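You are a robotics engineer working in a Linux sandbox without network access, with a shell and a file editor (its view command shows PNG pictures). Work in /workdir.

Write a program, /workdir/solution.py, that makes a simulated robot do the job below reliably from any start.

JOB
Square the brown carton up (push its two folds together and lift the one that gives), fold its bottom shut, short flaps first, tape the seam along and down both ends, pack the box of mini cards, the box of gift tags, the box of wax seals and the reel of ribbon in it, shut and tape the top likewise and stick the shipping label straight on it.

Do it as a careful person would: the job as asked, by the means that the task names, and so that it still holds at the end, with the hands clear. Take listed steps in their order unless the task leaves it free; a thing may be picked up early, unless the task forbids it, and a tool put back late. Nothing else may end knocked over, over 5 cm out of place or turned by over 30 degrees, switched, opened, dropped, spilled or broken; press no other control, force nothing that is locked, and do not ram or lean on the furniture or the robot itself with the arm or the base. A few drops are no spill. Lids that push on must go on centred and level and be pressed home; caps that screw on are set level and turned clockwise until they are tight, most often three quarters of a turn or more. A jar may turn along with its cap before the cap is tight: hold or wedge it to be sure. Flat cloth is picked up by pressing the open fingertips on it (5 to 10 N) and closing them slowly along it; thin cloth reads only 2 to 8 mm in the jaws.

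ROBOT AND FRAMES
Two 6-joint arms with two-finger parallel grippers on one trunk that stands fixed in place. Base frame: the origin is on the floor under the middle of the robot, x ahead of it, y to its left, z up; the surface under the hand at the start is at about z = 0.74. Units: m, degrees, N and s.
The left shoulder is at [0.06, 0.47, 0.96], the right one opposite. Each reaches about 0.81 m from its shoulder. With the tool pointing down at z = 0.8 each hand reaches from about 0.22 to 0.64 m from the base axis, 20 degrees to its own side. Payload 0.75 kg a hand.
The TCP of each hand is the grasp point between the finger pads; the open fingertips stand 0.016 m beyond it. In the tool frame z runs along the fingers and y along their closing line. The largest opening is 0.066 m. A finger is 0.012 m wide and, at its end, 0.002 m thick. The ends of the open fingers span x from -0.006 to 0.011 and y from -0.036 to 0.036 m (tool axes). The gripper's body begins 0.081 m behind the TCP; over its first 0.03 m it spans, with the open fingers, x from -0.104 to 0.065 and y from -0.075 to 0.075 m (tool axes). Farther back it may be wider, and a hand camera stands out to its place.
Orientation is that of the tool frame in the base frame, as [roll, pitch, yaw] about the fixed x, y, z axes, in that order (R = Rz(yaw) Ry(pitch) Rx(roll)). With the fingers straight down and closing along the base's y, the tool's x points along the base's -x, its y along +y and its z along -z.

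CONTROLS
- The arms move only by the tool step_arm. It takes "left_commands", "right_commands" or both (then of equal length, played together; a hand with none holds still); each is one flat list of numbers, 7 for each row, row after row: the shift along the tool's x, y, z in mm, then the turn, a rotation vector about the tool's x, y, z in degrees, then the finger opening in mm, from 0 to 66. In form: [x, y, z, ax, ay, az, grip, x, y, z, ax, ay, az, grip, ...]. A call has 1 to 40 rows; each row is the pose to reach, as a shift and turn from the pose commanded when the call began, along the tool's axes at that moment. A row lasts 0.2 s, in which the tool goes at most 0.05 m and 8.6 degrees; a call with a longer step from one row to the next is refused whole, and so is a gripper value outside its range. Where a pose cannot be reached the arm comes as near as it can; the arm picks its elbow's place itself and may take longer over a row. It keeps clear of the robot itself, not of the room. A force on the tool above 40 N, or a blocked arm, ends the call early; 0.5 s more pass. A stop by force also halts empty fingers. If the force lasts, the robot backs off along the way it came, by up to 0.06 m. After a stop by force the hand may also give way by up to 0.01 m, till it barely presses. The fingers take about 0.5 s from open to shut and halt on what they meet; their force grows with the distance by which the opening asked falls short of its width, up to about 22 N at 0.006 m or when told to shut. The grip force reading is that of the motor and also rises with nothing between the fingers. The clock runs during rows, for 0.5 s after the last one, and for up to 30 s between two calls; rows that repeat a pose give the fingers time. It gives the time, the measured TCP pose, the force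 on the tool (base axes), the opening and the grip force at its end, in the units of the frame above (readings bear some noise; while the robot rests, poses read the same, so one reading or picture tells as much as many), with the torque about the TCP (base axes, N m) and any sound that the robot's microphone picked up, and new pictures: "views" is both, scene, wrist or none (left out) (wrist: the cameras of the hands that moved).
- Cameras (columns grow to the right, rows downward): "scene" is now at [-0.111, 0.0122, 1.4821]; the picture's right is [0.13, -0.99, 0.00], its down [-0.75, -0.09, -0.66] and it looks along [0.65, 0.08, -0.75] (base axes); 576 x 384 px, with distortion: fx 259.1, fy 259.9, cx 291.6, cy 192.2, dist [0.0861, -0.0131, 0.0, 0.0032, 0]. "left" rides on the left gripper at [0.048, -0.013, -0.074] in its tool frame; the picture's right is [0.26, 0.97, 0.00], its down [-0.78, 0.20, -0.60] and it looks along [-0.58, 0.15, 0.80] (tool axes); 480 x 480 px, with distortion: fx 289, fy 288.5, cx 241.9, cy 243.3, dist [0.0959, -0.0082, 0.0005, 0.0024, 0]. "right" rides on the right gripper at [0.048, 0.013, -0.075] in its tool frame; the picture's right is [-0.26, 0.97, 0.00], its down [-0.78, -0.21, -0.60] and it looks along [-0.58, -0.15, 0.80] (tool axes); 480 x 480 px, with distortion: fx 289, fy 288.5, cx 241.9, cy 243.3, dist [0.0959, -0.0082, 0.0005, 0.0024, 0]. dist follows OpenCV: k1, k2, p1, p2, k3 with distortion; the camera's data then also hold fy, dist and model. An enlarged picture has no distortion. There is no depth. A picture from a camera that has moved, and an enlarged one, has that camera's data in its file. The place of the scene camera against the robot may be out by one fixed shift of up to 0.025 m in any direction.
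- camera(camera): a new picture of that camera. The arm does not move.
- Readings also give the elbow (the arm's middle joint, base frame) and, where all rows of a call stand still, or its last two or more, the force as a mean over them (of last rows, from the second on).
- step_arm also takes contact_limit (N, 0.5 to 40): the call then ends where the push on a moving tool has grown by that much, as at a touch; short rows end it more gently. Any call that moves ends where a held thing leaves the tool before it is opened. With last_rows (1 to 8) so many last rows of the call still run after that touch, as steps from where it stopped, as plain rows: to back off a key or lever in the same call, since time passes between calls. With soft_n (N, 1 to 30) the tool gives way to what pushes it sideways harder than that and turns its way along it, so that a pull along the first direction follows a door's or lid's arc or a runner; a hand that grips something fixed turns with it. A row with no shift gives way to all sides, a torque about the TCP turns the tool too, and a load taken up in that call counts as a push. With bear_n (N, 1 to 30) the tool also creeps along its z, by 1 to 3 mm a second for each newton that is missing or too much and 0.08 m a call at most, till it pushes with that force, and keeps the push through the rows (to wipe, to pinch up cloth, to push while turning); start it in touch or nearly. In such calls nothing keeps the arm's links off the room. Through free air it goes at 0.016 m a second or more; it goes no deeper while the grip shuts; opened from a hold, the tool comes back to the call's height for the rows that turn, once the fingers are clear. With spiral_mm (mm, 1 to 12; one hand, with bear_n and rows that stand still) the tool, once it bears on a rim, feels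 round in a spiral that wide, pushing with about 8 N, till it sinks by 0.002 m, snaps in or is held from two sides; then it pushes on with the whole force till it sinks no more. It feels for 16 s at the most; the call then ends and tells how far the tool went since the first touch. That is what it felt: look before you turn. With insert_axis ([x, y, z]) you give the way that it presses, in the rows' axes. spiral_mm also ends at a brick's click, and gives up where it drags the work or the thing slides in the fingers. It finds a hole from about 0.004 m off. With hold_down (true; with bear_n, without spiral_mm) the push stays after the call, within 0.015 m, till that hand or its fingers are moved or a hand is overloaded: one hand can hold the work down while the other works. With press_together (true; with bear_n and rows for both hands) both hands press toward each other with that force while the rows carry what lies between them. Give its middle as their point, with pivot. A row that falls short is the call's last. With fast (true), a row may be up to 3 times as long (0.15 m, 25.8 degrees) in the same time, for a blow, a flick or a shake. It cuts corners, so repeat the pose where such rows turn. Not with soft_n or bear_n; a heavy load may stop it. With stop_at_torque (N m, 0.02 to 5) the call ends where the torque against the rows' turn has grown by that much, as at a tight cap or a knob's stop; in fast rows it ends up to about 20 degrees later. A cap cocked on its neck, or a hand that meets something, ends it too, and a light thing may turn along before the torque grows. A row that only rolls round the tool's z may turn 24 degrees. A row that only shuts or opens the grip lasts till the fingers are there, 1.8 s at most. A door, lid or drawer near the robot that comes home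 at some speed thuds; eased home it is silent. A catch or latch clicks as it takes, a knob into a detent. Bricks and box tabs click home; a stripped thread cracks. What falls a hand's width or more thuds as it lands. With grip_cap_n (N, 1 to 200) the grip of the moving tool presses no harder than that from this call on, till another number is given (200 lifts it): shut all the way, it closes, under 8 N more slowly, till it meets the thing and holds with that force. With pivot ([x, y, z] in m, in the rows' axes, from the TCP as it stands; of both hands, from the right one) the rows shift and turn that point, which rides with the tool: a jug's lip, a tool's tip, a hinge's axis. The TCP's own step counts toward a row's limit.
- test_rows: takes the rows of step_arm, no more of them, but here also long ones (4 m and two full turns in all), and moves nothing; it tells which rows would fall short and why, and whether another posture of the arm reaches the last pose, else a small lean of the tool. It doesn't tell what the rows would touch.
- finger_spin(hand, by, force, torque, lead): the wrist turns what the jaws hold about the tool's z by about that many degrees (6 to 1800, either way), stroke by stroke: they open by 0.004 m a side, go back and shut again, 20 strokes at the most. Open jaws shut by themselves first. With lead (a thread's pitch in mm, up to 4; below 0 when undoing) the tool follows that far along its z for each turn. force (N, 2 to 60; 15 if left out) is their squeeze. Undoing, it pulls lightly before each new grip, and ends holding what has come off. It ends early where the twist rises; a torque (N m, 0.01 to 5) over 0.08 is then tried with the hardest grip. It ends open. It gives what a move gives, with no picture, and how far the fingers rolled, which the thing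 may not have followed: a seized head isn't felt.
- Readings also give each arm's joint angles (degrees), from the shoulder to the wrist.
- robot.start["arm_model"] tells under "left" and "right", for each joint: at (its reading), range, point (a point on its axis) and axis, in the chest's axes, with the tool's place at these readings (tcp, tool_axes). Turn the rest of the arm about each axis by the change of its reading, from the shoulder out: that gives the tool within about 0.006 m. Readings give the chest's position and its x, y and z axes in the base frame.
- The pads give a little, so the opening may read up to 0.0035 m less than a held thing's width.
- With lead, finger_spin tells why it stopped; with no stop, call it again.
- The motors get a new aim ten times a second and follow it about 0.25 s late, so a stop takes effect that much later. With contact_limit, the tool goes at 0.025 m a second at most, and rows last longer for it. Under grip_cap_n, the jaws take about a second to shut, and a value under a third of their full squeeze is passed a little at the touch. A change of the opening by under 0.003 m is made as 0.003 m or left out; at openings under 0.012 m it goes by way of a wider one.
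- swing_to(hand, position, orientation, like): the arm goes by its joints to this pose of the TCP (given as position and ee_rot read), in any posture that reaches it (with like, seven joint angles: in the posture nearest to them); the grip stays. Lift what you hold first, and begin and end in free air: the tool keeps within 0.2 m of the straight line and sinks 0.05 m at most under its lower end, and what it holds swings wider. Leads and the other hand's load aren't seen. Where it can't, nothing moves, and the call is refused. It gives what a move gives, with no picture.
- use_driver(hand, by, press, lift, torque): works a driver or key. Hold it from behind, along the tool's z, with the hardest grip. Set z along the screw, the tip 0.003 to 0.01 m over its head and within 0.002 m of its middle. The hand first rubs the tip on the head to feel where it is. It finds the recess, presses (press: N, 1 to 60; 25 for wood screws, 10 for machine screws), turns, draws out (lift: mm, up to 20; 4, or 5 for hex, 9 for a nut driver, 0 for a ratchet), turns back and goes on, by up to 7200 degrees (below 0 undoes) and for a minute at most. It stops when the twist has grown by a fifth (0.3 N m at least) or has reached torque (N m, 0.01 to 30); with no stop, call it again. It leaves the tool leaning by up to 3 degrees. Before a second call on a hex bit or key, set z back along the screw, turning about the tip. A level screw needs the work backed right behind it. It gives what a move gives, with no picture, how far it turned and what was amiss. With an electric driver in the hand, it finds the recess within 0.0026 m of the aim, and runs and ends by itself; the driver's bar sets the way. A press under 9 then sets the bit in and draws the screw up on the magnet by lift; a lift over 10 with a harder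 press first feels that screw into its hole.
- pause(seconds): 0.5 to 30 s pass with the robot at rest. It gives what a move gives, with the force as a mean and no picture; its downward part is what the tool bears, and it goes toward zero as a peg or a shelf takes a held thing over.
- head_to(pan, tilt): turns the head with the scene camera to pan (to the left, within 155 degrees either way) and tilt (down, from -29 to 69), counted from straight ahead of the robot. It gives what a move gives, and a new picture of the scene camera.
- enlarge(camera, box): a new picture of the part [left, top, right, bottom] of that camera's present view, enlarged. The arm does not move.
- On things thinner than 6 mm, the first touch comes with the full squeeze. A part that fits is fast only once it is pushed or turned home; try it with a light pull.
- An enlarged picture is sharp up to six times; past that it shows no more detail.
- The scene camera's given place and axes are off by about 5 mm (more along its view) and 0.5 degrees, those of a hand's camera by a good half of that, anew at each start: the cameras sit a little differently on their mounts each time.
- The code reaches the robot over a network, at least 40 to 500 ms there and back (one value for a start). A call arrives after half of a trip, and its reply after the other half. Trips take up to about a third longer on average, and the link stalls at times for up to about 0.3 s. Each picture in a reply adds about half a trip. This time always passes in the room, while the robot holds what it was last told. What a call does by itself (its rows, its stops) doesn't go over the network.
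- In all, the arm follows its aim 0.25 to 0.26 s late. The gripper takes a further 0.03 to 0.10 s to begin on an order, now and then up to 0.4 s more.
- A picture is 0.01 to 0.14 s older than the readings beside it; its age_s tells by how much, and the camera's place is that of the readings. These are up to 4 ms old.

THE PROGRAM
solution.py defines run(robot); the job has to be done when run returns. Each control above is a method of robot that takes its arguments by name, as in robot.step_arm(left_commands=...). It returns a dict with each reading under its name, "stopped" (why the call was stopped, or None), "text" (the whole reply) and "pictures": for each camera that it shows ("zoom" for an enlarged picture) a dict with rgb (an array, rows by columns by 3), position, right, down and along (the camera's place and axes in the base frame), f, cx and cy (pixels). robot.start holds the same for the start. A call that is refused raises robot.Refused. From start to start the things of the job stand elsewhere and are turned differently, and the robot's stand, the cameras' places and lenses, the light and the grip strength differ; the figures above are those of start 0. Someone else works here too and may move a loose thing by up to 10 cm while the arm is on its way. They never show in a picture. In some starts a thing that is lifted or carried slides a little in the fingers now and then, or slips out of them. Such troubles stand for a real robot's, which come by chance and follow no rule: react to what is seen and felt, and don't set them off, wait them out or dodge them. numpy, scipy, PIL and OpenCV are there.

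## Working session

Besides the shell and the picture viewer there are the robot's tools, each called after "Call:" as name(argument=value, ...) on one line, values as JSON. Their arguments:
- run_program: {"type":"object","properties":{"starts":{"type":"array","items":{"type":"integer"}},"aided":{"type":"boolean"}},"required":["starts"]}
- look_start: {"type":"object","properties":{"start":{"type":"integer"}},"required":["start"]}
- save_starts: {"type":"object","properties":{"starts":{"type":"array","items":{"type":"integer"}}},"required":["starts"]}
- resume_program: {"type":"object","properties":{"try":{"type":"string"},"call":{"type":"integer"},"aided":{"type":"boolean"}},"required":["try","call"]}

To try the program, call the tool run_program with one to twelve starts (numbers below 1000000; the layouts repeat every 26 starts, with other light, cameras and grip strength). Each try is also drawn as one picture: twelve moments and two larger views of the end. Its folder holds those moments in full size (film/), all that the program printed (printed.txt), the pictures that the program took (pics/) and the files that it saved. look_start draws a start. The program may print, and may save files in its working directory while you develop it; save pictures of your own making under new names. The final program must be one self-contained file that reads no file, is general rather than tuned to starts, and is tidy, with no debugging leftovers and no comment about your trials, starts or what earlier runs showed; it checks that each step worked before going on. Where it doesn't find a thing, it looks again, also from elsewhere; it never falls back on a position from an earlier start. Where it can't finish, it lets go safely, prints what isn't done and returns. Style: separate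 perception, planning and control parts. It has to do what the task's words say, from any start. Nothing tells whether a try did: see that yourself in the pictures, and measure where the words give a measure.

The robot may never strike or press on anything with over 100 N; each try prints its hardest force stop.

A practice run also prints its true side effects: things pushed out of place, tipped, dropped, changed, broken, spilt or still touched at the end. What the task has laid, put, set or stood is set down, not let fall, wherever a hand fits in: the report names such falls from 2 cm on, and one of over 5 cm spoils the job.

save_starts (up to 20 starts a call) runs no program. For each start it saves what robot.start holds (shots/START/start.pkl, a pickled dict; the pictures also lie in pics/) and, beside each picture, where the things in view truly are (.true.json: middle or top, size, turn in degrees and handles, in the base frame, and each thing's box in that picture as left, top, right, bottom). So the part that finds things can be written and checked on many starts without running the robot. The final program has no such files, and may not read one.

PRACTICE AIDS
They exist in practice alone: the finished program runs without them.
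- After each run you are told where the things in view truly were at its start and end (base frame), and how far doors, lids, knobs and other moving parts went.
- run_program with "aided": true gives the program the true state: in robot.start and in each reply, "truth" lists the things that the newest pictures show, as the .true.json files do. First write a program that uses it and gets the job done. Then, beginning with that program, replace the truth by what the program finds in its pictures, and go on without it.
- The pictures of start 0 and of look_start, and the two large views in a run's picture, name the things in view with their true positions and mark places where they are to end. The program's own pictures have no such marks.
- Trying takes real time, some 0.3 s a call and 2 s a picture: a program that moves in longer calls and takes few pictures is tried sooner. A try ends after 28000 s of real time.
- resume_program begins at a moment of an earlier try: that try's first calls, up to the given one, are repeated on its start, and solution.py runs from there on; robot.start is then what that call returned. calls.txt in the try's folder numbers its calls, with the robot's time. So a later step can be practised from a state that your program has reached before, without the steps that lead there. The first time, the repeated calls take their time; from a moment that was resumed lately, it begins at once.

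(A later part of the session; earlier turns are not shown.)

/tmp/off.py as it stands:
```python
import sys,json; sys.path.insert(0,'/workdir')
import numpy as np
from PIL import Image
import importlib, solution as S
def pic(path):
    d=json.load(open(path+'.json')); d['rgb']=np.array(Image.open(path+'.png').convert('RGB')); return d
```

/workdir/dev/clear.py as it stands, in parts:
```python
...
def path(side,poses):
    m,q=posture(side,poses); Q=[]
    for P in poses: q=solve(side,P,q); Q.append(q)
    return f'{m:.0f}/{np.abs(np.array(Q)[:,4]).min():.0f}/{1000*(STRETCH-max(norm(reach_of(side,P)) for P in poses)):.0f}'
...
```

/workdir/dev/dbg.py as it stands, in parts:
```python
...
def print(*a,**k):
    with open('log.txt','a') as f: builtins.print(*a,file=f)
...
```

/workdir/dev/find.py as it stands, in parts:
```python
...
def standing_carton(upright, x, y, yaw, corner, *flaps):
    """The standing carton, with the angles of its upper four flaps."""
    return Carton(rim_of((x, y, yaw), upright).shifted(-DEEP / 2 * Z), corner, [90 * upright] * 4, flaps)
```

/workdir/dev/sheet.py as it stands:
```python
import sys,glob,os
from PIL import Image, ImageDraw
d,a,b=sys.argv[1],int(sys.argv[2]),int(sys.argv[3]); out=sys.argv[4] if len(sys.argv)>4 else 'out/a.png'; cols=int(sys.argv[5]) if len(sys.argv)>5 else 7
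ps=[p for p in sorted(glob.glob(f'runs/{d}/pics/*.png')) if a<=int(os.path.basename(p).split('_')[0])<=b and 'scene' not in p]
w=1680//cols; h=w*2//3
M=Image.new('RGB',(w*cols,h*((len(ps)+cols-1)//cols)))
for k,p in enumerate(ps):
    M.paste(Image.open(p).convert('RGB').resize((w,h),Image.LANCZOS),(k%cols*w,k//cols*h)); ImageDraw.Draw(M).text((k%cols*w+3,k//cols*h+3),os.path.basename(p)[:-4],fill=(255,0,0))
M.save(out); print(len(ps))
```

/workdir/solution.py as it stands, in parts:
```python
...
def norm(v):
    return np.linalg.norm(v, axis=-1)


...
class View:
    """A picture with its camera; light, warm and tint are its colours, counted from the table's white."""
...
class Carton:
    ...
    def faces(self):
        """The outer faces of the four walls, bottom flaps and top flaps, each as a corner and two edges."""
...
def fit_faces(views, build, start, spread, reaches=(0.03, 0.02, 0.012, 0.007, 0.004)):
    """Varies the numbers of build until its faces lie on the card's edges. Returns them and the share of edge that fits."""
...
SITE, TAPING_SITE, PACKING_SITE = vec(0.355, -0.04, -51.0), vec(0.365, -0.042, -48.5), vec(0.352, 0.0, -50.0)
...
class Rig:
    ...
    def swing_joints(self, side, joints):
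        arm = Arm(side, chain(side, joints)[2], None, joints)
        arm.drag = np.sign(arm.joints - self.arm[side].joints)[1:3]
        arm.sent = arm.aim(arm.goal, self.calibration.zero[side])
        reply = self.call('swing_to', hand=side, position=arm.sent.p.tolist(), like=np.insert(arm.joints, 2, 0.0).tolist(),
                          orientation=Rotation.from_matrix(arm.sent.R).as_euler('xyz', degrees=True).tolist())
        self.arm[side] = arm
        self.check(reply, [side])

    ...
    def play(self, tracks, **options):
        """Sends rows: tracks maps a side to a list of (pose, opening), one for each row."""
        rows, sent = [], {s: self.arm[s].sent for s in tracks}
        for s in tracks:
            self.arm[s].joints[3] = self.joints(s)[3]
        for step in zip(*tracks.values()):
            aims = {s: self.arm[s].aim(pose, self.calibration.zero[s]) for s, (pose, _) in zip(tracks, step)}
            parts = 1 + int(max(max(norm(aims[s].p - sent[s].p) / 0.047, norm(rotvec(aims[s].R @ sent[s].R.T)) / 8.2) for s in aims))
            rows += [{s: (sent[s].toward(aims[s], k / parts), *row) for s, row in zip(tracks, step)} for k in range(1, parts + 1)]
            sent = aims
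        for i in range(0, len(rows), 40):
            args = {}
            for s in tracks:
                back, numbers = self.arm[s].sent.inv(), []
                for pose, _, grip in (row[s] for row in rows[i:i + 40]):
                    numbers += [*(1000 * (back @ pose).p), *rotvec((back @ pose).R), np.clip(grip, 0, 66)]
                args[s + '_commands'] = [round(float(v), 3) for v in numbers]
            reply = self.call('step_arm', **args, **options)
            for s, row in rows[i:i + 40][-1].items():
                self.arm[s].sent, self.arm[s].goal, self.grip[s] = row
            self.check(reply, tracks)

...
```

View /tmp/s.png

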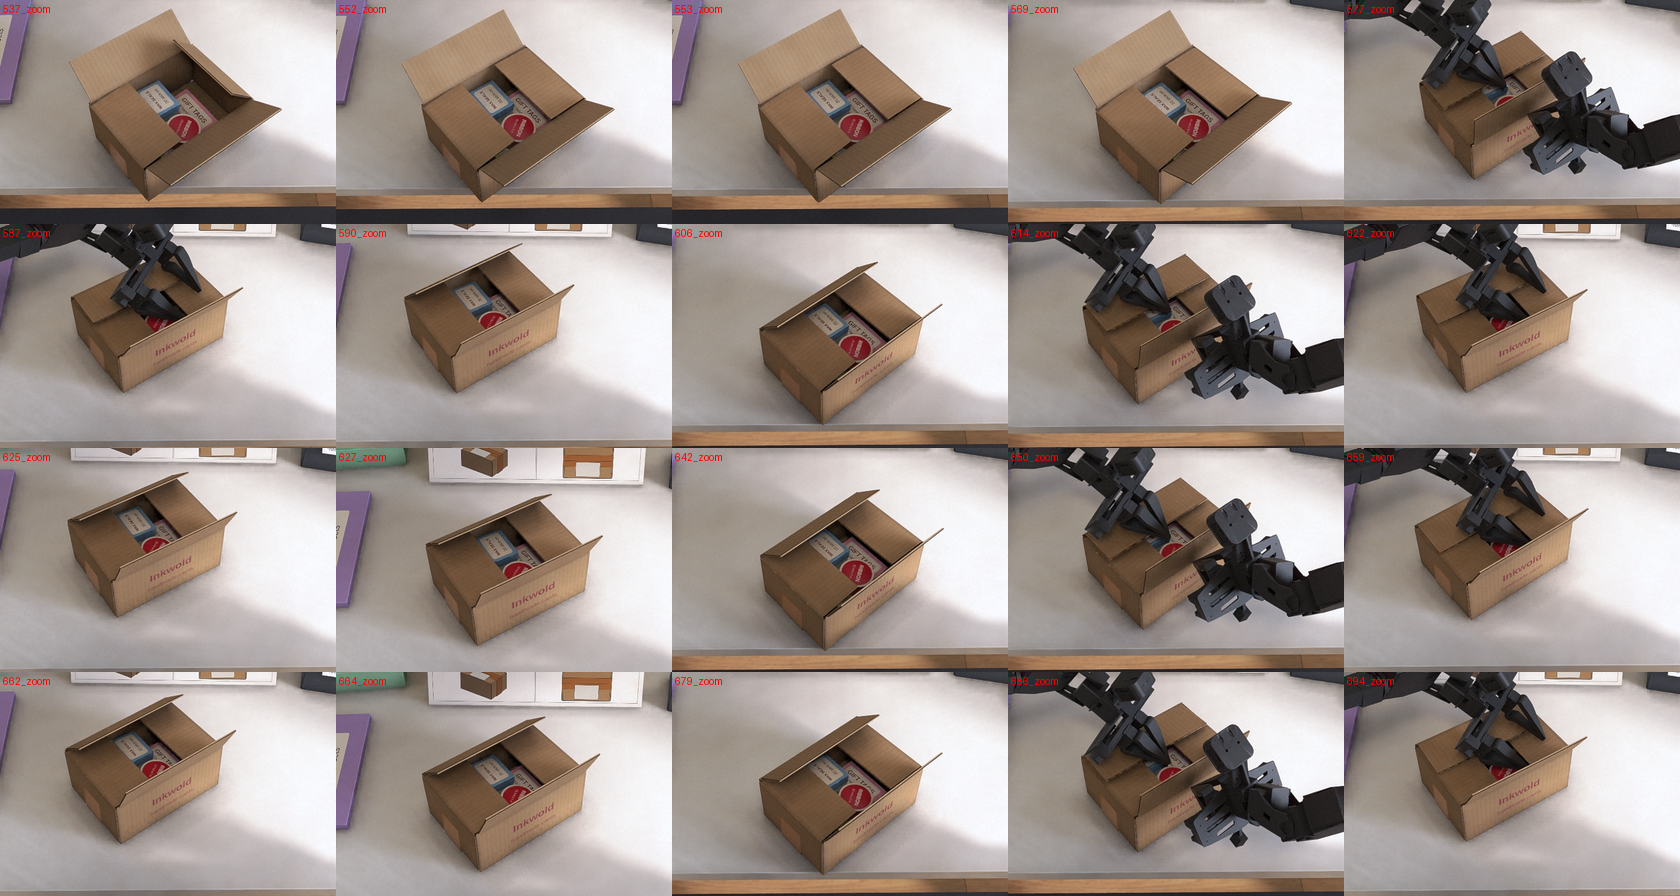

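```bash
cd /workdir; grep -n "^def find_good" -A26 dev/find.py; cat > /tmp/t8.py <<'EOF'
exec(open('/tmp/off.py').read())
from solution import *
import glob,os,sys
from multiprocessing import Pool
m={'step_arm':'s','swing_to':'W','enlarge':'e','head_to':'H','camera':'c','pause':'p','test_rows':'t'}
def one(d):
    L=[l.split() for l in open(d+'/calls.txt')]; s=''.join(m[l[3]] for l in L)
    ps=[p[:-4] for p in sorted(glob.glob(d+'/pics/*_zoom.png'))]
    es=[i for i,c in enumerate(s) if c=='e']
    if len(es)!=len(ps): return d,'mismatch',len(es),len(ps)
    pauses=[i for i,c in enumerate(s) if c=='p' and 11.5<float(L[i][1])-float(L[i-1][1])<14.5]
    import re
    out=[]
    for k,i in enumerate(pauses):
        if k+1<len(pauses) and pauses[k+1]-i<40: continue
        up=k>=2
        mt=re.compile(r'eWWs{2,6}e').search(s,i)
        if not mt: continue
        a,b=es.index(mt.start()),es.index(mt.end()-1)
        v=View(pic(ps[a])); best=None
        for f in (0,-50):
            x,sh=fit_faces([v],lambda x:standing_carton(up,*x).faces(),(*TAPING_SITE,90,f,92,f,92),(0.015,0.015,6,5,10,10,10,10))
            if best is None or sh>best[1]: best=x,sh
        x,sh=best; w=View(pic(ps[b])); o=f'{os.path.basename(ps[b])[:3]}: ({sh:.2f})'
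        for g in ((85,85),(85,5),(5,85)):
            y,sh=fit_faces([w],lambda x:standing_carton(up,*x).faces(),(*x[:3],90,g[0],92,g[1],92),(0.015,0.015,6,5,8,8,8,8))
            o+=f' [{1000*norm(y[:2]-x[:2]):.0f}mm {y[4]:.0f}/{y[6]:.0f} {sh:.2f}]'
        out.append(o)
    return d[-12:],' | '.join(out)
for r in Pool(4).map(one,sorted(glob.glob('/workdir/runs/10[45]_start*')),1): print(*r)
EOF
python3 /tmp/t8.py
```

```text
61:def find_good(view, name, near=None):
62-    """The score and the pose of the middle of a good's top. A hand's view of a place near it has less sure colours."""
63-    size, border, hue, strength = GOODS[name]
64-
65-    def coloured(colours):
66-        return hue_like(colours, hue, strength, 19 if near is None else 36)
67-
68-    if name == REEL:
69-        return find_shape(view, TABLE + size[2], coloured, disc(size[0] / 2 - border), border, [0], near)
70-    return find_shape(view, TABLE + size[2], lambda c: -coloured(c), oblong(*(size[:2] - 2 * border)), border,
71-                      np.arange(-90, 90, 6.0), near)
72-
73-
74-def find_label(view, near=None):
75-    """The score and the pose of the white label on its dark feeder, with x pointing from its free end to the other."""
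76-    return max((find_shape(view, FEEDER_TOP, lambda c: ramp(np.nan_to_num(c[..., 0], nan=grey), grey - 0.15, grey + 0.15),
77-                           oblong(0.1, 0.06), 0.016 if near is None else 0.004, np.arange(-50, 51, 5.0), near)
78-                for grey in (-0.4, -0.7, -1.0)), key=lambda f: f[0])
79-
80-
81-def find_stuck_label(view, rim):
82-    """The score and the pose of the label on top of the shut carton."""
83-    turns = yaw_of(rim) + np.arange(-24, 25, 4.0)
84-    return find_shape(view, rim.p[2] + CARD, lambda c: -card_like(c), oblong(0.1, 0.06), 0.004, turns, rim.p)
85-
86-
87-def wall_grid(rim, corner, end):
104_start116 210: (0.82) [2mm 86/85 0.47] [2mm 87/6 0.43] [0mm 5/85 0.35] | 557: (0.73) [3mm 86/85 0.54] [3mm 85/5 0.51] [4mm 5/85 0.34]
104_start117 241: (0.79) [3mm 85/85 0.44] [4mm 85/5 0.40] [4mm 5/85 0.35] | 534: (0.67) [2mm 86/85 0.46] [2mm 86/5 0.43] [4mm 5/85 0.33]
104_start118 263: (0.70) [2mm 85/86 0.35] [2mm 86/6 0.33] [2mm 5/86 0.27] | 577: (0.73) [6mm 86/85 0.51] [6mm 88/4 0.45] [6mm 5/85 0.30]
104_start119 237: (0.76) [3mm 85/86 0.41] [2mm 87/5 0.40] [3mm 5/86 0.37] | 532: (0.73) [2mm 86/85 0.48] [1mm 87/5 0.45] [2mm 5/86 0.30]
104_start120 268: (0.80) [1mm 87/85 0.46] [1mm 89/6 0.46] [2mm 5/85 0.35] | 587: (0.72) [1mm 85/85 0.57] [1mm 84/6 0.52] [2mm 5/85 0.33]
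104_start121 256: (0.79) [4mm 86/85 0.40] [3mm 87/5 0.37] [3mm -1/85 0.33] | 558: (0.81) [1mm 85/85 0.54] [1mm 86/6 0.51] [1mm 5/86 0.33]
104_start122 244: (0.79) [6mm 85/85 0.48] [5mm 86/5 0.45] [5mm 5/86 0.32] | 554: (0.69) [2mm 84/85 0.51] [2mm 84/6 0.46] [2mm 5/85 0.30]
104_start123 207: (0.77) [1mm 85/86 0.43] [1mm 87/5 0.43] [1mm 4/86 0.37]
104_start124 235: (0.82) [2mm 85/85 0.40] [2mm 86/6 0.37] [2mm 5/86 0.32] | 533: (0.73) [1mm 87/85 0.54] [1mm 88/5 0.53] [3mm 5/85 0.30]
104_start125 257: (0.80) [5mm 86/86 0.46] [5mm 87/6 0.44] [6mm 5/87 0.35] | 558: (0.76) [3mm 87/85 0.54] [3mm 88/6 0.50] [5mm 5/85 0.34]
104_start126 230: (0.86) [3mm 85/86 0.44] [3mm 86/5 0.43] [3mm 5/87 0.35] | 522: (0.74) [3mm 87/85 0.52] [3mm 85/6 0.53] [4mm 5/86 0.31]
104_start127 282: (0.82) [2mm 89/87 0.45] [2mm 89/7 0.43] [2mm 5/86 0.34] | 575: (0.75) [1mm 86/85 0.51] [1mm 87/6 0.48] [3mm 5/85 0.31]
105_start128 266: (0.75) [2mm 84/85 0.43] [3mm 84/6 0.38] [2mm 5/85 0.30] | 580: (0.72) [2mm 83/85 0.47] [2mm 84/6 0.43] [2mm 5/86 0.31]
105_start129 221: (0.84) [4mm 85/85 0.43] [4mm 85/6 0.40] [5mm 5/86 0.37] | 556: (0.74) [37mm 88/86 0.41] [34mm 86/-1 0.42] [28mm 5/85 0.21]
105_start130 512: (0.65) [3mm 86/86 0.46] [2mm 87/6 0.45] [1mm 5/87 0.34] | 847: (0.73) [1mm 86/85 0.49] [1mm 86/5 0.47] [2mm 5/86 0.34]
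105_start131 270: (0.78) [1mm 87/85 0.44] [1mm 88/6 0.41] [3mm 8/85 0.33] | 589: (0.78) [1mm 85/85 0.50] [1mm 86/6 0.48] [1mm 5/86 0.28]
105_start132 274: (0.79) [5mm 85/85 0.41] [4mm 86/5 0.38] [16mm -3/84 0.30] | 566: (0.67) [1mm 86/85 0.46] [1mm 87/5 0.45] [3mm 5/85 0.30]
105_start133 265: (0.75) [3mm 85/85 0.40] [3mm 85/6 0.34] [3mm 5/85 0.37] | 577: (0.68) [37mm 89/86 0.43] [36mm 88/3 0.43] [17mm 8/85 0.10]
105_start134 358: (0.79) [3mm 85/85 0.38] [3mm 86/6 0.38] [5mm 0/86 0.32] | 674: (0.70) [3mm 86/85 0.48] [3mm 86/6 0.45] [6mm 5/85 0.31]
105_start135 273: (0.82) [1mm 85/85 0.38] [0mm 88/6 0.40] [1mm 5/85 0.28] | 568: (0.81) [2mm 85/86 0.50] [2mm 86/6 0.46] [3mm 5/86 0.33]
105_start136 
105_start137 254: (0.83) [2mm 86/86 0.51] [1mm 86/6 0.47] [4mm 5/87 0.35] | 553: (0.75) [2mm 85/85 0.53] [2mm 85/5 0.50] [3mm 5/85 0.30]
105_start138 253: (0.76) [3mm 84/86 0.41] [3mm 85/6 0.37] [3mm 5/88 0.29] | 561: (0.69) [2mm 82/85 0.48] [3mm 85/6 0.43] [3mm 5/85 0.30]
105_start139 236: (0.81) [3mm 86/86 0.42] [3mm 87/5 0.40] [2mm 5/85 0.28] | 547: (0.80) [2mm 86/85 0.50] [2mm 86/6 0.48] [2mm 5/85 0.29]
```

```bash
cd /workdir; for r in 104_start119 105_start132 104_start116; do echo == $r; cat runs/$r/printed.txt | cut -c1-170; ls runs/$r/pics | grep png | tail -14 | tr '\n' ' '; echo; done
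```

```text
== 104_start119
Trying again, as the flap is not between the fingers.
Trying again, as an arm was stopped: stopped in row 11 (right hand): the held thing left the tool.
Trying again, as the tape gun is not to be seen.
Trying again, as the tape gun is not to be seen.
Stopped (the tape gun is not to be seen). Not done: shutting and taping the top, labelling.
616_zoom.png 624_zoom.png 633_zoom.png 634_scene.png 635_zoom.png 638_right.png 642_right.png 646_zoom.png 654_zoom.png 663_zoom.png 664_scene.png 665_zoom.png 668_right.png 672_right.png 
== 105_start132
Trying again, as the flap is not between the fingers.
The tape gun has not been put back well, as an arm was stopped: stopped in row 5 (right hand): the held thing left the tool.
The carton is packed, taped and labelled.
621_zoom.png 622_zoom.png 625_right.png 627_zoom.png 628_scene.png 629_zoom.png 630_scene.png 631_zoom.png 632_scene.png 633_zoom.png 636_right.png 640_right.png 673_zoom.png 674_zoom.png 
== 104_start116
Trying again, as an arm was stopped: stopped in row 8 (right hand): the held thing left the tool.
Trying again, as an arm was stopped: stopped in row 7 (right hand): the held thing left the tool.
Trying again, as the tape gun is not to be seen.
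Trying again, as the tape gun is not to be seen.
Stopped (the tape gun is not to be seen). Not done: shutting and taping the top, labelling.
627_zoom.png 635_zoom.png 642_zoom.png 643_scene.png 644_zoom.png 647_right.png 651_right.png 655_zoom.png 663_zoom.png 669_zoom.png 670_scene.png 671_zoom.png 674_right.png 678_right.png 
```

```bash
cd /workdir; echo 132; sed -n 596,640p runs/105_start132/calls.txt | awk '{printf "%s %s %s; ", $1,$2,$4}'; echo; echo 119; sed -n 560,612p runs/104_start119/calls.txt | awk '{printf "%s %s %s; ", $1,$2,$4}'; echo; python3 dev/sheet.py 105_start132 575 640 /tmp/s.png 6; python3 dev/sheet.py 104_start119 540 616 /tmp/s2.png 6; python3 - <<'EOF'
from PIL import Image
a,b=Image.open('/tmp/s.png'),Image.open('/tmp/s2.png')
S=Image.new('RGB',(1680,a.height+b.height)); S.paste(a,(0,0)); S.paste(b,(0,a.height)); S.save('/tmp/s3.png')
EOF
```

```text
132
596 1124.9 swing_to; 597 1126.4 step_arm; 598 1127.3 step_arm; 599 1128.2 step_arm; 600 1129.1 step_arm; 601 1130.8 step_arm; 602 1131.7 step_arm; 603 1132.9 step_arm; 604 1134.2 step_arm; 605 1137.5 step_arm; 606 1142.7 step_arm; 607 1144.0 step_arm; 608 1144.9 step_arm; 609 1146.9 swing_to; 610 1147.9 step_arm; 611 1148.8 step_arm; 612 1149.7 step_arm; 613 1152.0 step_arm; 614 1154.3 step_arm; 615 1155.4 step_arm; 616 1157.5 step_arm; 617 1159.6 step_arm; 618 1161.7 step_arm; 619 1163.5 step_arm; 620 1165.7 swing_to; 621 1173.7 step_arm; 622 1175.0 step_arm; 623 1182.5 step_arm; 624 1183.8 step_arm; 625 1185.8 swing_to; 626 1186.0 enlarge; 627 1186.4 enlarge; 
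119
560 978.5 step_arm; 561 978.5 camera; 562 980.4 swing_to; 563 982.6 swing_to; 564 983.6 step_arm; 565 983.7 camera; 566 985.8 swing_to; 567 988.9 step_arm; 568 991.0 swing_to; 569 991.1 enlarge; 570 994.5 swing_to; 571 997.7 swing_to; 572 998.7 step_arm; 573 999.5 step_arm; 574 1000.4 step_arm; 575 1001.1 step_arm; 576 1005.9 step_arm; 577 1006.0 enlarge; 578 1007.5 step_arm; 579 1008.5 step_arm; 580 1009.2 step_arm; 581 1010.0 step_arm; 582 1010.8 step_arm; 583 1013.4 step_arm; 584 1015.8 step_arm; 585 1019.0 swing_to; 586 1019.1 enlarge; 587 1020.3 head_to; 588 1020.6 enlarge; 589 1022.6 swing_to; 590 1024.4 step_arm; 591 1024.5 camera; 592 1026.3 swing_to; 593 1028.5 swing_to; 594 1029.5 step_arm; 595 1029.5 camera; 596 1031.7 swing_to; 597 1035.0 step_arm; 598 1037.1 swing_to; 599 1037.2 enlarge; 600 1040.7 swing_to; 601 1043.9 swing_to; 602 1045.4 step_arm; 603 1046.2 step_arm; 604 1047.0 step_arm; 605 1047.8 step_arm; 606 1052.4 step_arm; 607 1052.5 enlarge; 608 1054.0 step_arm; 609 1055.0 step_arm; 610 1055.8 step_arm; 611 1056.6 step_arm; 612 1057.4 step_arm; 
15
14
```

```bash
cd /workdir; cat > /tmp/t9.py <<'EOF'
import glob,os,sys
m={'step_arm':'s','swing_to':'W','enlarge':'e','head_to':'H','camera':'c','pause':'p','test_rows':'t'}
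for d,a,b in (('105_start132',566,633),('104_start119',532,600),('105_start131',589,660)):
    d='/workdir/runs/'+d
    L=[l.split() for l in open(d+'/calls.txt')]; ps=iter(sorted(glob.glob(d+'/pics/*_zoom.png'))); on=False; o=''
    for i,l in enumerate(L):
        if l[3]=='enlarge':
            n=int(os.path.basename(next(ps))[:3]); on=a<=n<b
            if on: o+=f' [e{n}]'
        elif on: o+=f' {m[l[3]]}{float(l[1])-float(L[i-1][1]):.1f}'
    print(d,o)
EOF
python3 /tmp/t9.py
```

```text
/workdir/runs/105_start132  [e566] s1.7 s1.1 s0.9 s0.8 s2.8 s2.5 W3.3 [e574] H1.4 [e576] W2.0 s1.3 s0.9 s0.9 [e581] s2.2 s1.3 s4.1 s2.7 [e586] s1.8 [e588] s2.3 [e590] s4.4 s0.9 s0.9 s2.1 s2.1 s2.5 s3.5 s2.9 s2.1 s2.7 s1.7 s3.1 s2.5 s2.5 s2.1 s8.8 s0.9 s0.8 s0.9 s2.1 s2.3 s6.0 s3.9 s4.5 [e616] s2.5 s1.7 W2.3 W1.6 [e621] [e622] W2.3 s1.9 c0.2 W2.4 [e627] H1.4 [e629] H2.5 [e631] H2.7
/workdir/runs/104_start119  [e532] s1.5 s1.0 s0.8 s0.8 s2.6 s2.4 W3.2 [e540] H1.2 [e542] W1.9 s1.1 s0.8 s0.8 [e547] s2.0 s1.2 s4.0 s2.8 [e552] s1.5 [e554] s2.1 [e556] s4.1 s1.0 s0.8 s0.8 s1.9 s2.0 s1.6 s3.6 s2.2 s2.1 s2.6 s1.6 s3.0 s2.4 s2.6 s2.0 s8.6 s0.8 s0.8 s2.0 s2.2 s6.0 s3.8 s4.4 [e582] s3.2 W2.0 s3.0 W2.2 [e587] W3.4 W3.2 s1.2 s0.7 s0.8 s5.0 [e595] s1.6 s1.0 s0.8 s0.7 s2.7 s2.4 W3.3
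/workdir/runs/105_start131  [e589] s2.1 s1.4 s1.3 s2.9 s2.8 W3.6 [e596] H1.8 [e598] W2.5 s1.5 s1.2 s1.2 s1.1 [e604] s2.5 s1.6 s4.3 s3.2 [e609] s2.1 [e611] s2.9 [e613] s4.7 s1.2 s1.2 s1.1 s2.5 s2.3 s2.6 s3.7 s3.2 s2.3 s3.1 s2.0 s3.4 s2.8 s2.9 s2.4 s9.0 s1.1 s1.1 s1.1 s2.4 s2.6 s6.2 s4.1 s4.8 [e640] s3.9 s1.1 s7.0 s2.7 s2.2 W2.2 s1.9 W2.6 [e649] [e650] W2.7 s2.6 c0.4 W2.7 [e656] H1.7 [e658] H2.8
```

View /tmp/s3.png

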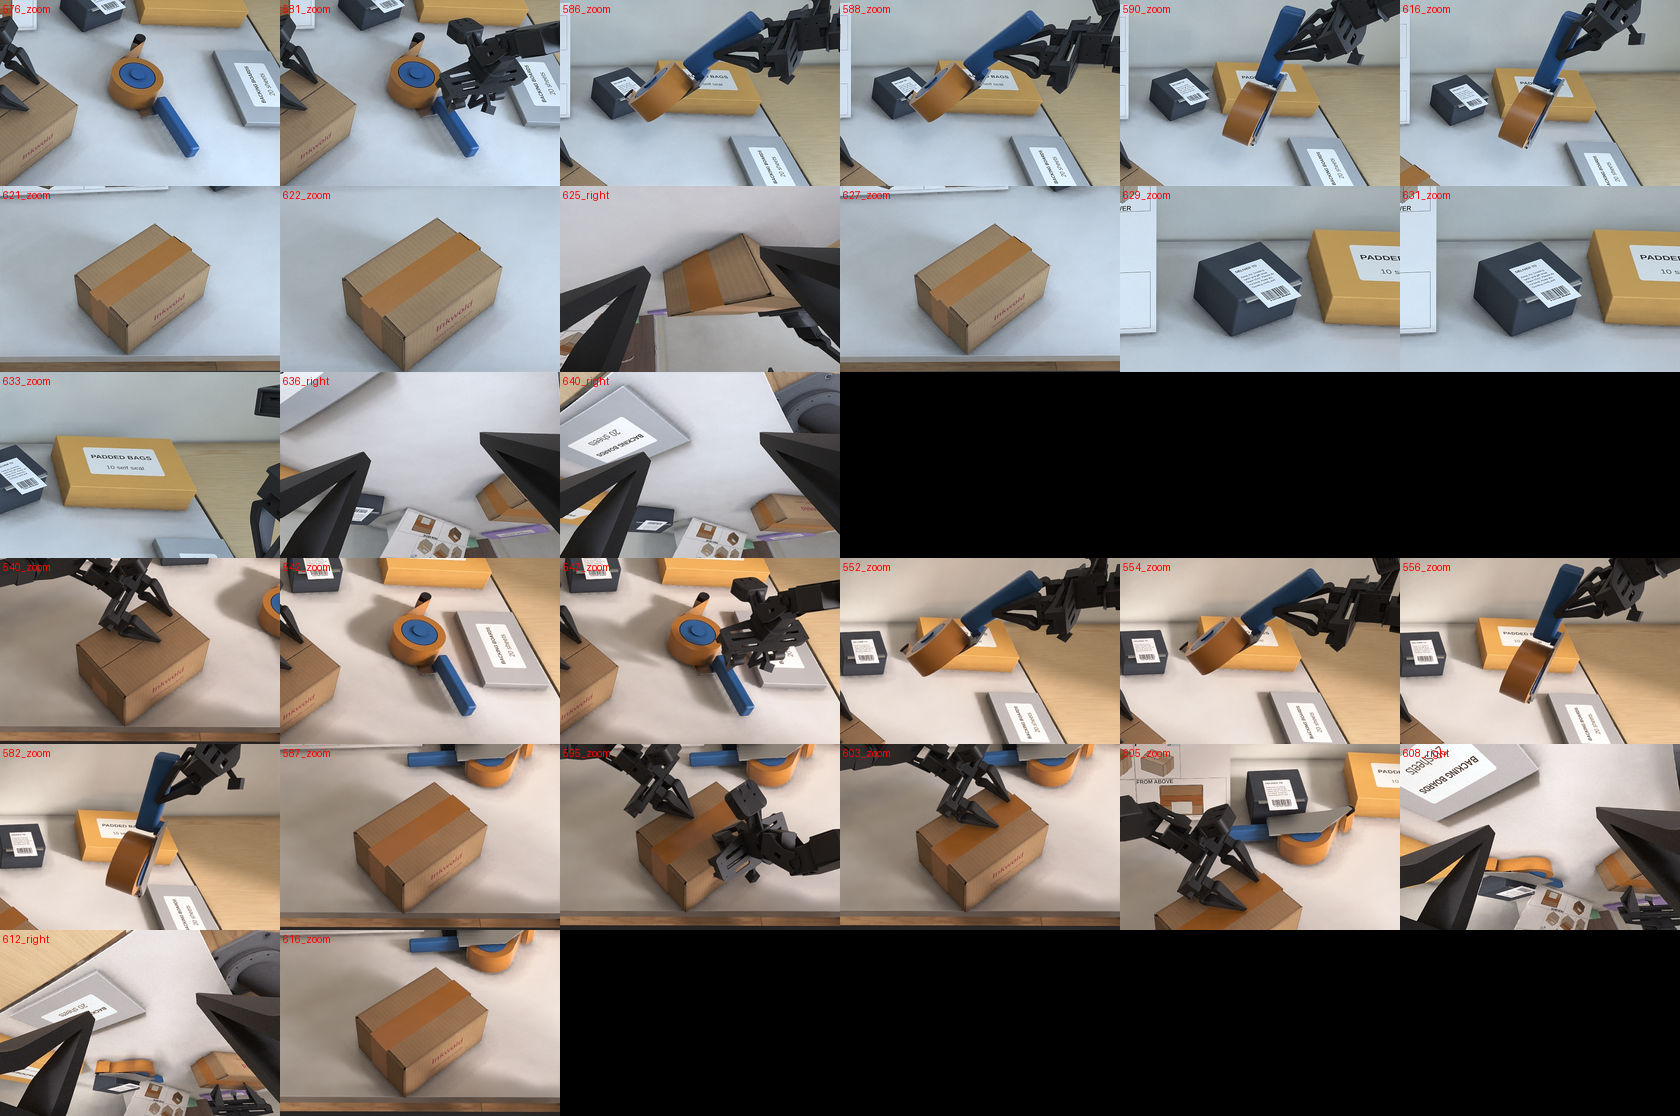

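```bash
cd /workdir; grep -l "left the tool" runs/*/log.txt runs/*/printed.txt 2>/dev/null | while read f; do echo "$f: $(grep -m3 'TROUBLE.*left the tool\|again.*left the tool\|put back.*left the tool\|FAILED.*left the tool' $f | cut -c1-230 | tr '\n' '|')"; done | grep -v ": $" | tail -30; echo; for r in runs/09[69]_start*; do echo -n "${r##*_} "; grep -h " grip " $r/log.txt | awk '{print}' | sed 's/.*\[//; s/\]//' | awk '{printf "(%.0f %.0f %.0f)", $1,$2*1000,$3*1000}'; echo; done | head -24
```

```text
runs/098_start77/log.txt: #76 TROUBLE an arm was stopped: stopped in row 6 (left hand): the held thing left the tool ['stand_up:1636', 'square:1619', 'make_room:1529']|
runs/099_start79/log.txt: #435 TROUBLE an arm was stopped: stopped in row 6 (left hand): the held thing left the tool ['<lambda>:1973', 'pack:1965', 'take:1481']|#567 TROUBLE an arm was stopped: stopped in row 5 (right hand): the held thing left the tool ['seal:1893', 'pick_gun:1791', 'go:1219']|
runs/099_start86/log.txt: #398 TROUBLE an arm was stopped: stopped in row 5 (left hand): the held thing left the tool ['<lambda>:1973', 'pack:1965', 'take:1481']|
runs/099_start87/log.txt: #520 TROUBLE an arm was stopped: stopped in row 6 (right hand): the held thing left the tool ['seal:1893', 'pick_gun:1791', 'go:1219']|
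runs/102_start104/printed.txt: Trying again, as an arm was stopped: stopped in row 7 (left hand): the held thing left the tool.|
runs/102_start114/printed.txt: Trying again, as an arm was stopped: stopped in row 8 (right hand): the held thing left the tool.|
runs/104_start116/printed.txt: Trying again, as an arm was stopped: stopped in row 8 (right hand): the held thing left the tool.|Trying again, as an arm was stopped: stopped in row 7 (right hand): the held thing left the tool.|
runs/104_start118/printed.txt: Trying again, as an arm was stopped: stopped in row 8 (left hand): the held thing left the tool.|
runs/104_start119/printed.txt: Trying again, as an arm was stopped: stopped in row 11 (right hand): the held thing left the tool.|
runs/105_start132/printed.txt: The tape gun has not been put back well, as an arm was stopped: stopped in row 5 (right hand): the held thing left the tool.|
runs/105_start138/printed.txt: Trying again, as an arm was stopped: stopped in row 5 (left hand): the held thing left the tool.|

start56 (15 -94 -7)(51 -92 -13)(52 -91 -12)(41 -96 -10)
start57 (30 -90 -7)(49 -90 -10)(48 -91 -8)(28 -97 -5)(31 -92 -7)(42 -92 -9)(42 -93 -7)(29 -98 -5)
start58 (30 -83 -10)(44 -83 -12)(42 -83 -12)(30 -91 -10)(30 -86 -10)(44 -85 -12)(42 -86 -12)(30 -91 -10)
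start59 (30 -92 -9)(43 -92 -11)(43 -93 -10)(32 -97 -7)(30 -93 -9)(44 -93 -11)(44 -94 -9)(33 -99 -7)
start60 (17 -90 -7)(47 -90 -11)(47 -91 -10)(40 -96 -9)(18 -90 -6)(44 -90 -11)(43 -91 -10)(35 -95 -8)
start61 (13 -90 -4)(12 -89 -3)(12 -92 -4)(14 -87 -3)(12 -90 -2)(12 -89 -2)(13 -89 -4)(12 -88 -2)(13 -92 -3)(13 -92 -4)(13 -90 -2)(13 -92 -3)
start62 (38 -97 -10)(45 -96 -11)(45 -97 -12)(25 -108 -8)(35 -97 -8)(42 -97 -9)(43 -99 -10)(27 -103 -8)(33 -96 -7)(43 -95 -9)(43 -97 -10)(20 -114 -3)
start63 (28 -92 -7)(45 -91 -9)(45 -92 -10)(33 -98 -8)(28 -91 -7)(42 -90 -9)(42 -92 -9)(32 -97 -8)
start64 (17 -93 -4)(44 -92 -8)(43 -94 -9)(37 -98 -9)(18 -93 -3)(44 -92 -8)(43 -95 -8)(36 -99 -8)
start65 (21 -87 -8)(42 -87 -12)(42 -88 -10)(36 -93 -9)(22 -86 -8)(43 -86 -11)(43 -87 -10)(36 -92 -8)
start100 (32 -94 -7)(41 -93 -9)(40 -94 -10)(28 -98 -8)(31 -91 -8)(44 -91 -10)(42 -92 -10)(29 -97 -9)
start78 (12 -91 -8)(40 -91 -13)(43 -88 -12)(35 -92 -11)(6 -89 -5)(50 -88 -12)(51 -84 -11)(42 -88 -10)
start79 (26 -86 -11)(41 -85 -13)(41 -85 -10)(35 -89 -8)(24 -84 -10)(43 -84 -13)(43 -83 -11)(36 -88 -10)
start80 (33 -89 -10)(44 -88 -11)(43 -90 -10)(27 -100 -7)(33 -87 -8)(40 -86 -9)(39 -88 -8)(30 -93 -7)
start81 (29 -87 -8)(46 -86 -11)(44 -85 -10)(27 -90 -7)(33 -88 -9)(40 -87 -9)(40 -86 -8)(28 -90 -7)
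start82 (17 -91 -8)(46 -91 -14)(46 -88 -11)(36 -94 -11)(15 -91 -7)(47 -91 -13)(47 -88 -11)(38 -94 -9)
start83 (26 -89 -7)(43 -89 -10)(44 -90 -9)(32 -95 -7)(25 -89 -5)(44 -89 -8)(43 -90 -7)(33 -95 -5)
start84 (25 -85 -9)(47 -84 -13)(44 -86 -12)(32 -91 -10)(25 -85 -8)(44 -85 -11)(43 -86 -11)(31 -97 -9)(24 -85 -8)(46 -84 -12)(43 -86 -12)(23 -110 -2)(25 -84 -9)(43 -84 -12)(50 -85 -12)(33 -91 -10)(28 -84 -8)(41 -84 -10)(39 -85 -10)(34 -90 -8)
start85 (41 -93 -9)(41 -95 -8)(17 -102 -2)(42 -96 -10)(41 -97 -8)(19 -102 -3)
start86 (29 -89 -7)(43 -88 -9)(42 -91 -9)(30 -96 -7)(29 -91 -5)(43 -90 -7)(42 -93 -7)(29 -96 -5)
start87 (21 -92 -7)(41 -91 -10)(43 -93 -9)(34 -97 -7)(26 -92 -8)(41 -92 -10)(40 -93 -9)(32 -106 -8)
start88 (21 -95 -1)(41 -94 -4)(41 -98 -7)(32 -105 -6)(24 -96 -3)(42 -95 -6)(40 -99 -9)(32 -110 -7)
```

```bash
cd /workdir; grep -n "def grip_on_gun" -B3 -A48 dev/find.py; python3 - <<'EOF'
from PIL import Image
fs=['105_start132/pics/590','105_start132/pics/616','104_start119/pics/556','104_start119/pics/582','105_start131/pics/613','105_start131/pics/640']
S=Image.new('RGB',(1500,1000))
for i,f in enumerate(fs):
    m=Image.open('/workdir/runs/'+f+'_zoom.png'); w,h=m.size
    S.paste(m.crop((int(w*.42),0,int(w*.42+h*.6),int(h*.6))).resize((500,500),Image.LANCZOS),(500*(i//2),500*(i%2)))
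S.save('/tmp/s.png')
EOF
```

```text
125-    return score * min(1.0, len(handle) / 1500), level(*core.p[:2], GUN_HEIGHT, yaw) @ Pose(-ROLL)
126-
127-
128:def grip_on_gun(angle, along=-0.085, up=-0.005):
129-    """The hand on the gun's handle, in the gun's frame; the angle counts from the handle toward the roll's axis."""
130-    return Pose(vec(along, HANDLE[1], up), tool_axes(vec(cos(angle), 0, sin(angle)), y=Y))
131-
132-
133-def fit_held_gun(view, hand):
134-    """How the gun sits between the fingers, from the outlines of its handle and roll: the score and the grip's numbers."""
135-    turns = np.arange(0, 360, 10)
136-    roll = np.array([ROLL + 0.055 * heading(a) + z * Z for a in turns for z in (-0.024, 0.024)])
137-    handle = HANDLE + np.array(list(itertools.product((-1, 1), repeat=3))) * (0.064, 0.0105, 0.015)
138-    blue, orange = hue_like(view.colours, 178, 0.3), hue_like(view.colours, 0, 0.75)
139-    hidden = ramp(view.light, -1.0, -1.4) * (1 - blue) * (1 - orange)
140-    parts = [(handle, np.cumsum(2 * blue - 1 + hidden, 1)), (roll, np.cumsum(2 * orange - 1 + blue + hidden, 1))]
141-
142-    def score(grip):
143-        gun, total = hand @ grip_on_gun(*grip).inv(), 0.0
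144-        for points, sums in parts:
145-            hull = cv2.convexHull(np.float32(view.project(gun @ points)))[:, 0].astype(float)
146-            step = np.roll(hull, -1, 0) - hull
147-            line = (hull[:, None] + np.linspace(0.01, 0.99, 50)[:, None] * step[:, None]) - (0.5, 0)
148-            total += map_coordinates(sums, (line[..., 1], line[..., 0]), order=1, mode='nearest').mean(1) @ step[:, 1]
149-        return total / view.scale(gun.p) ** 2 / 0.013
150-
151-    start, unit_step = vec(max(range(0, 100, 4), key=lambda angle: score((angle,))), -0.085, -0.005), vec(3, 0.006, 0.006)
152-    fit = minimize(lambda x: -score(start + x * unit_step), np.zeros(3), method='Nelder-Mead',
153-                   options=dict(initial_simplex=np.vstack([np.zeros(3), np.eye(3)]), xatol=0.02, fatol=1e-4))
154-    return -fit.fun, start + fit.x * unit_step
155-
156-
157-def flat_carton(x, y, yaw):
158-    """The flat carton with its middle there and its back wall toward yaw."""
159-    way = heading(yaw)
160-    return Carton(Pose(vec(x, y, TABLE + 0.0052), np.column_stack([way, -Z, np.cross(Z, way)])), 2.0)
161-
162-
163-def find_flat(view):
164-    """Middle and direction of the flat carton, to half a turn, or None."""
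165-    grid, colours = ground_map(view, TABLE + 0.008, 0.006)
166-    score, pose = best_match(grid, card_like(colours) - table_like(colours), oblong(LONG + SHORT, DEEP + 2 * FLAP), 0.03,
167-                             np.arange(-90, 90, 5.0))
168-    return vec(*pose.p[:2], yaw_of(pose)) if score > 1.0 else None
169-
170-
171-def fit_flat(view, place):
172-    """Refines the flat carton's place, and tells its two ends apart by the slots between the upper flaps."""
173-    def build(x):
174-        return flat_carton(*x).faces()
175-
176-    def slots(x):
```

```bash
cd /workdir; grep -n "^def find_shape" -A16 dev/find.py; grep -n "^def ground_map" -A12 dev/find.py; cat dev/ed.py; cp -r dev /tmp/dev_run105; cp solution.py /tmp/solution_run105.py
```

```text
52:def find_shape(view, z, likeness, shape, ring, turns, near=None):
53-    """A coarse search of the table, or of the place near, and a fine one."""
54-    area = {} if near is None else dict(middle=near[:2], half=(0.17, 0.17))
55-    grid, colours = ground_map(view, z, 0.002, **area)
56-    _, pose = best_match(grid, likeness(colours), shape, ring, turns)
57-    grid, colours = ground_map(view, z, 0.0007, pose.p[:2], (0.075, 0.075))
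58-    return best_match(grid, likeness(colours), shape, ring, yaw_of(pose) + np.arange(-4, 4.1, 1.0) if len(turns) > 1 else turns)
59-
60-
61-def find_good(view, name, near=None):
62-    """The score and the pose of the middle of a good's top. A hand's view of a place near it has less sure colours."""
63-    size, border, hue, strength = GOODS[name]
64-
65-    def coloured(colours):
66-        return hue_like(colours, hue, strength, 19 if near is None else 36)
67-
68-    if name == REEL:
11:def ground_map(view, z, step, middle=(0.52, 0.0), half=(0.34, 0.66)):
12-    """The view as a map of the plane at height z: its points and their colours."""
13-    xs, ys = (m + np.arange(-h, h, step) for m, h in zip(middle, half))
14-    grid = np.stack(np.meshgrid(xs, ys, [z], indexing='ij'), -1)[:, :, 0]
15-    return grid, view.sample(view.colours, view.project(grid))
16-
17-
18-def bare_table(view):
19-    """A function that tells how far points lie inside the bare part of the table's top."""
20-    grid, colours = ground_map(view, TABLE, 0.004)
21-    _, labels, stats, _ = cv2.connectedComponentsWithStats(np.uint8(table_like(colours) > 0.3), connectivity=4)
22-    inside = 0.004 * cv2.distanceTransform(np.uint8(labels == 1 + stats[1:, cv2.CC_STAT_AREA].argmax()), cv2.DIST_L2, 3)
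23-    return lambda points: map_coordinates(inside, ((points - grid[0, 0])[:, :2] / 0.004).T, order=1)
def sub(path, a, b):
    s=open(path).read()
    assert s.count(a)==1,(path,a,s.count(a))
    open(path,'w').write(s.replace(a,b))
def between(path, a, b, new):
    s=open(path).read(); i=s.index(a); j=s.index(b,i+1) if b else len(s)
    open(path,'w').write(s[:i]+new+s[j:])
J='/workdir/dev/job.py'; P='/workdir/dev/plan.py'; W='/workdir/dev/world.py'; B='/workdir/dev/base.py'; F='/workdir/dev/find.py'; M='/workdir/dev/motion.py'; D='/workdir/dev/dbg.py'
```

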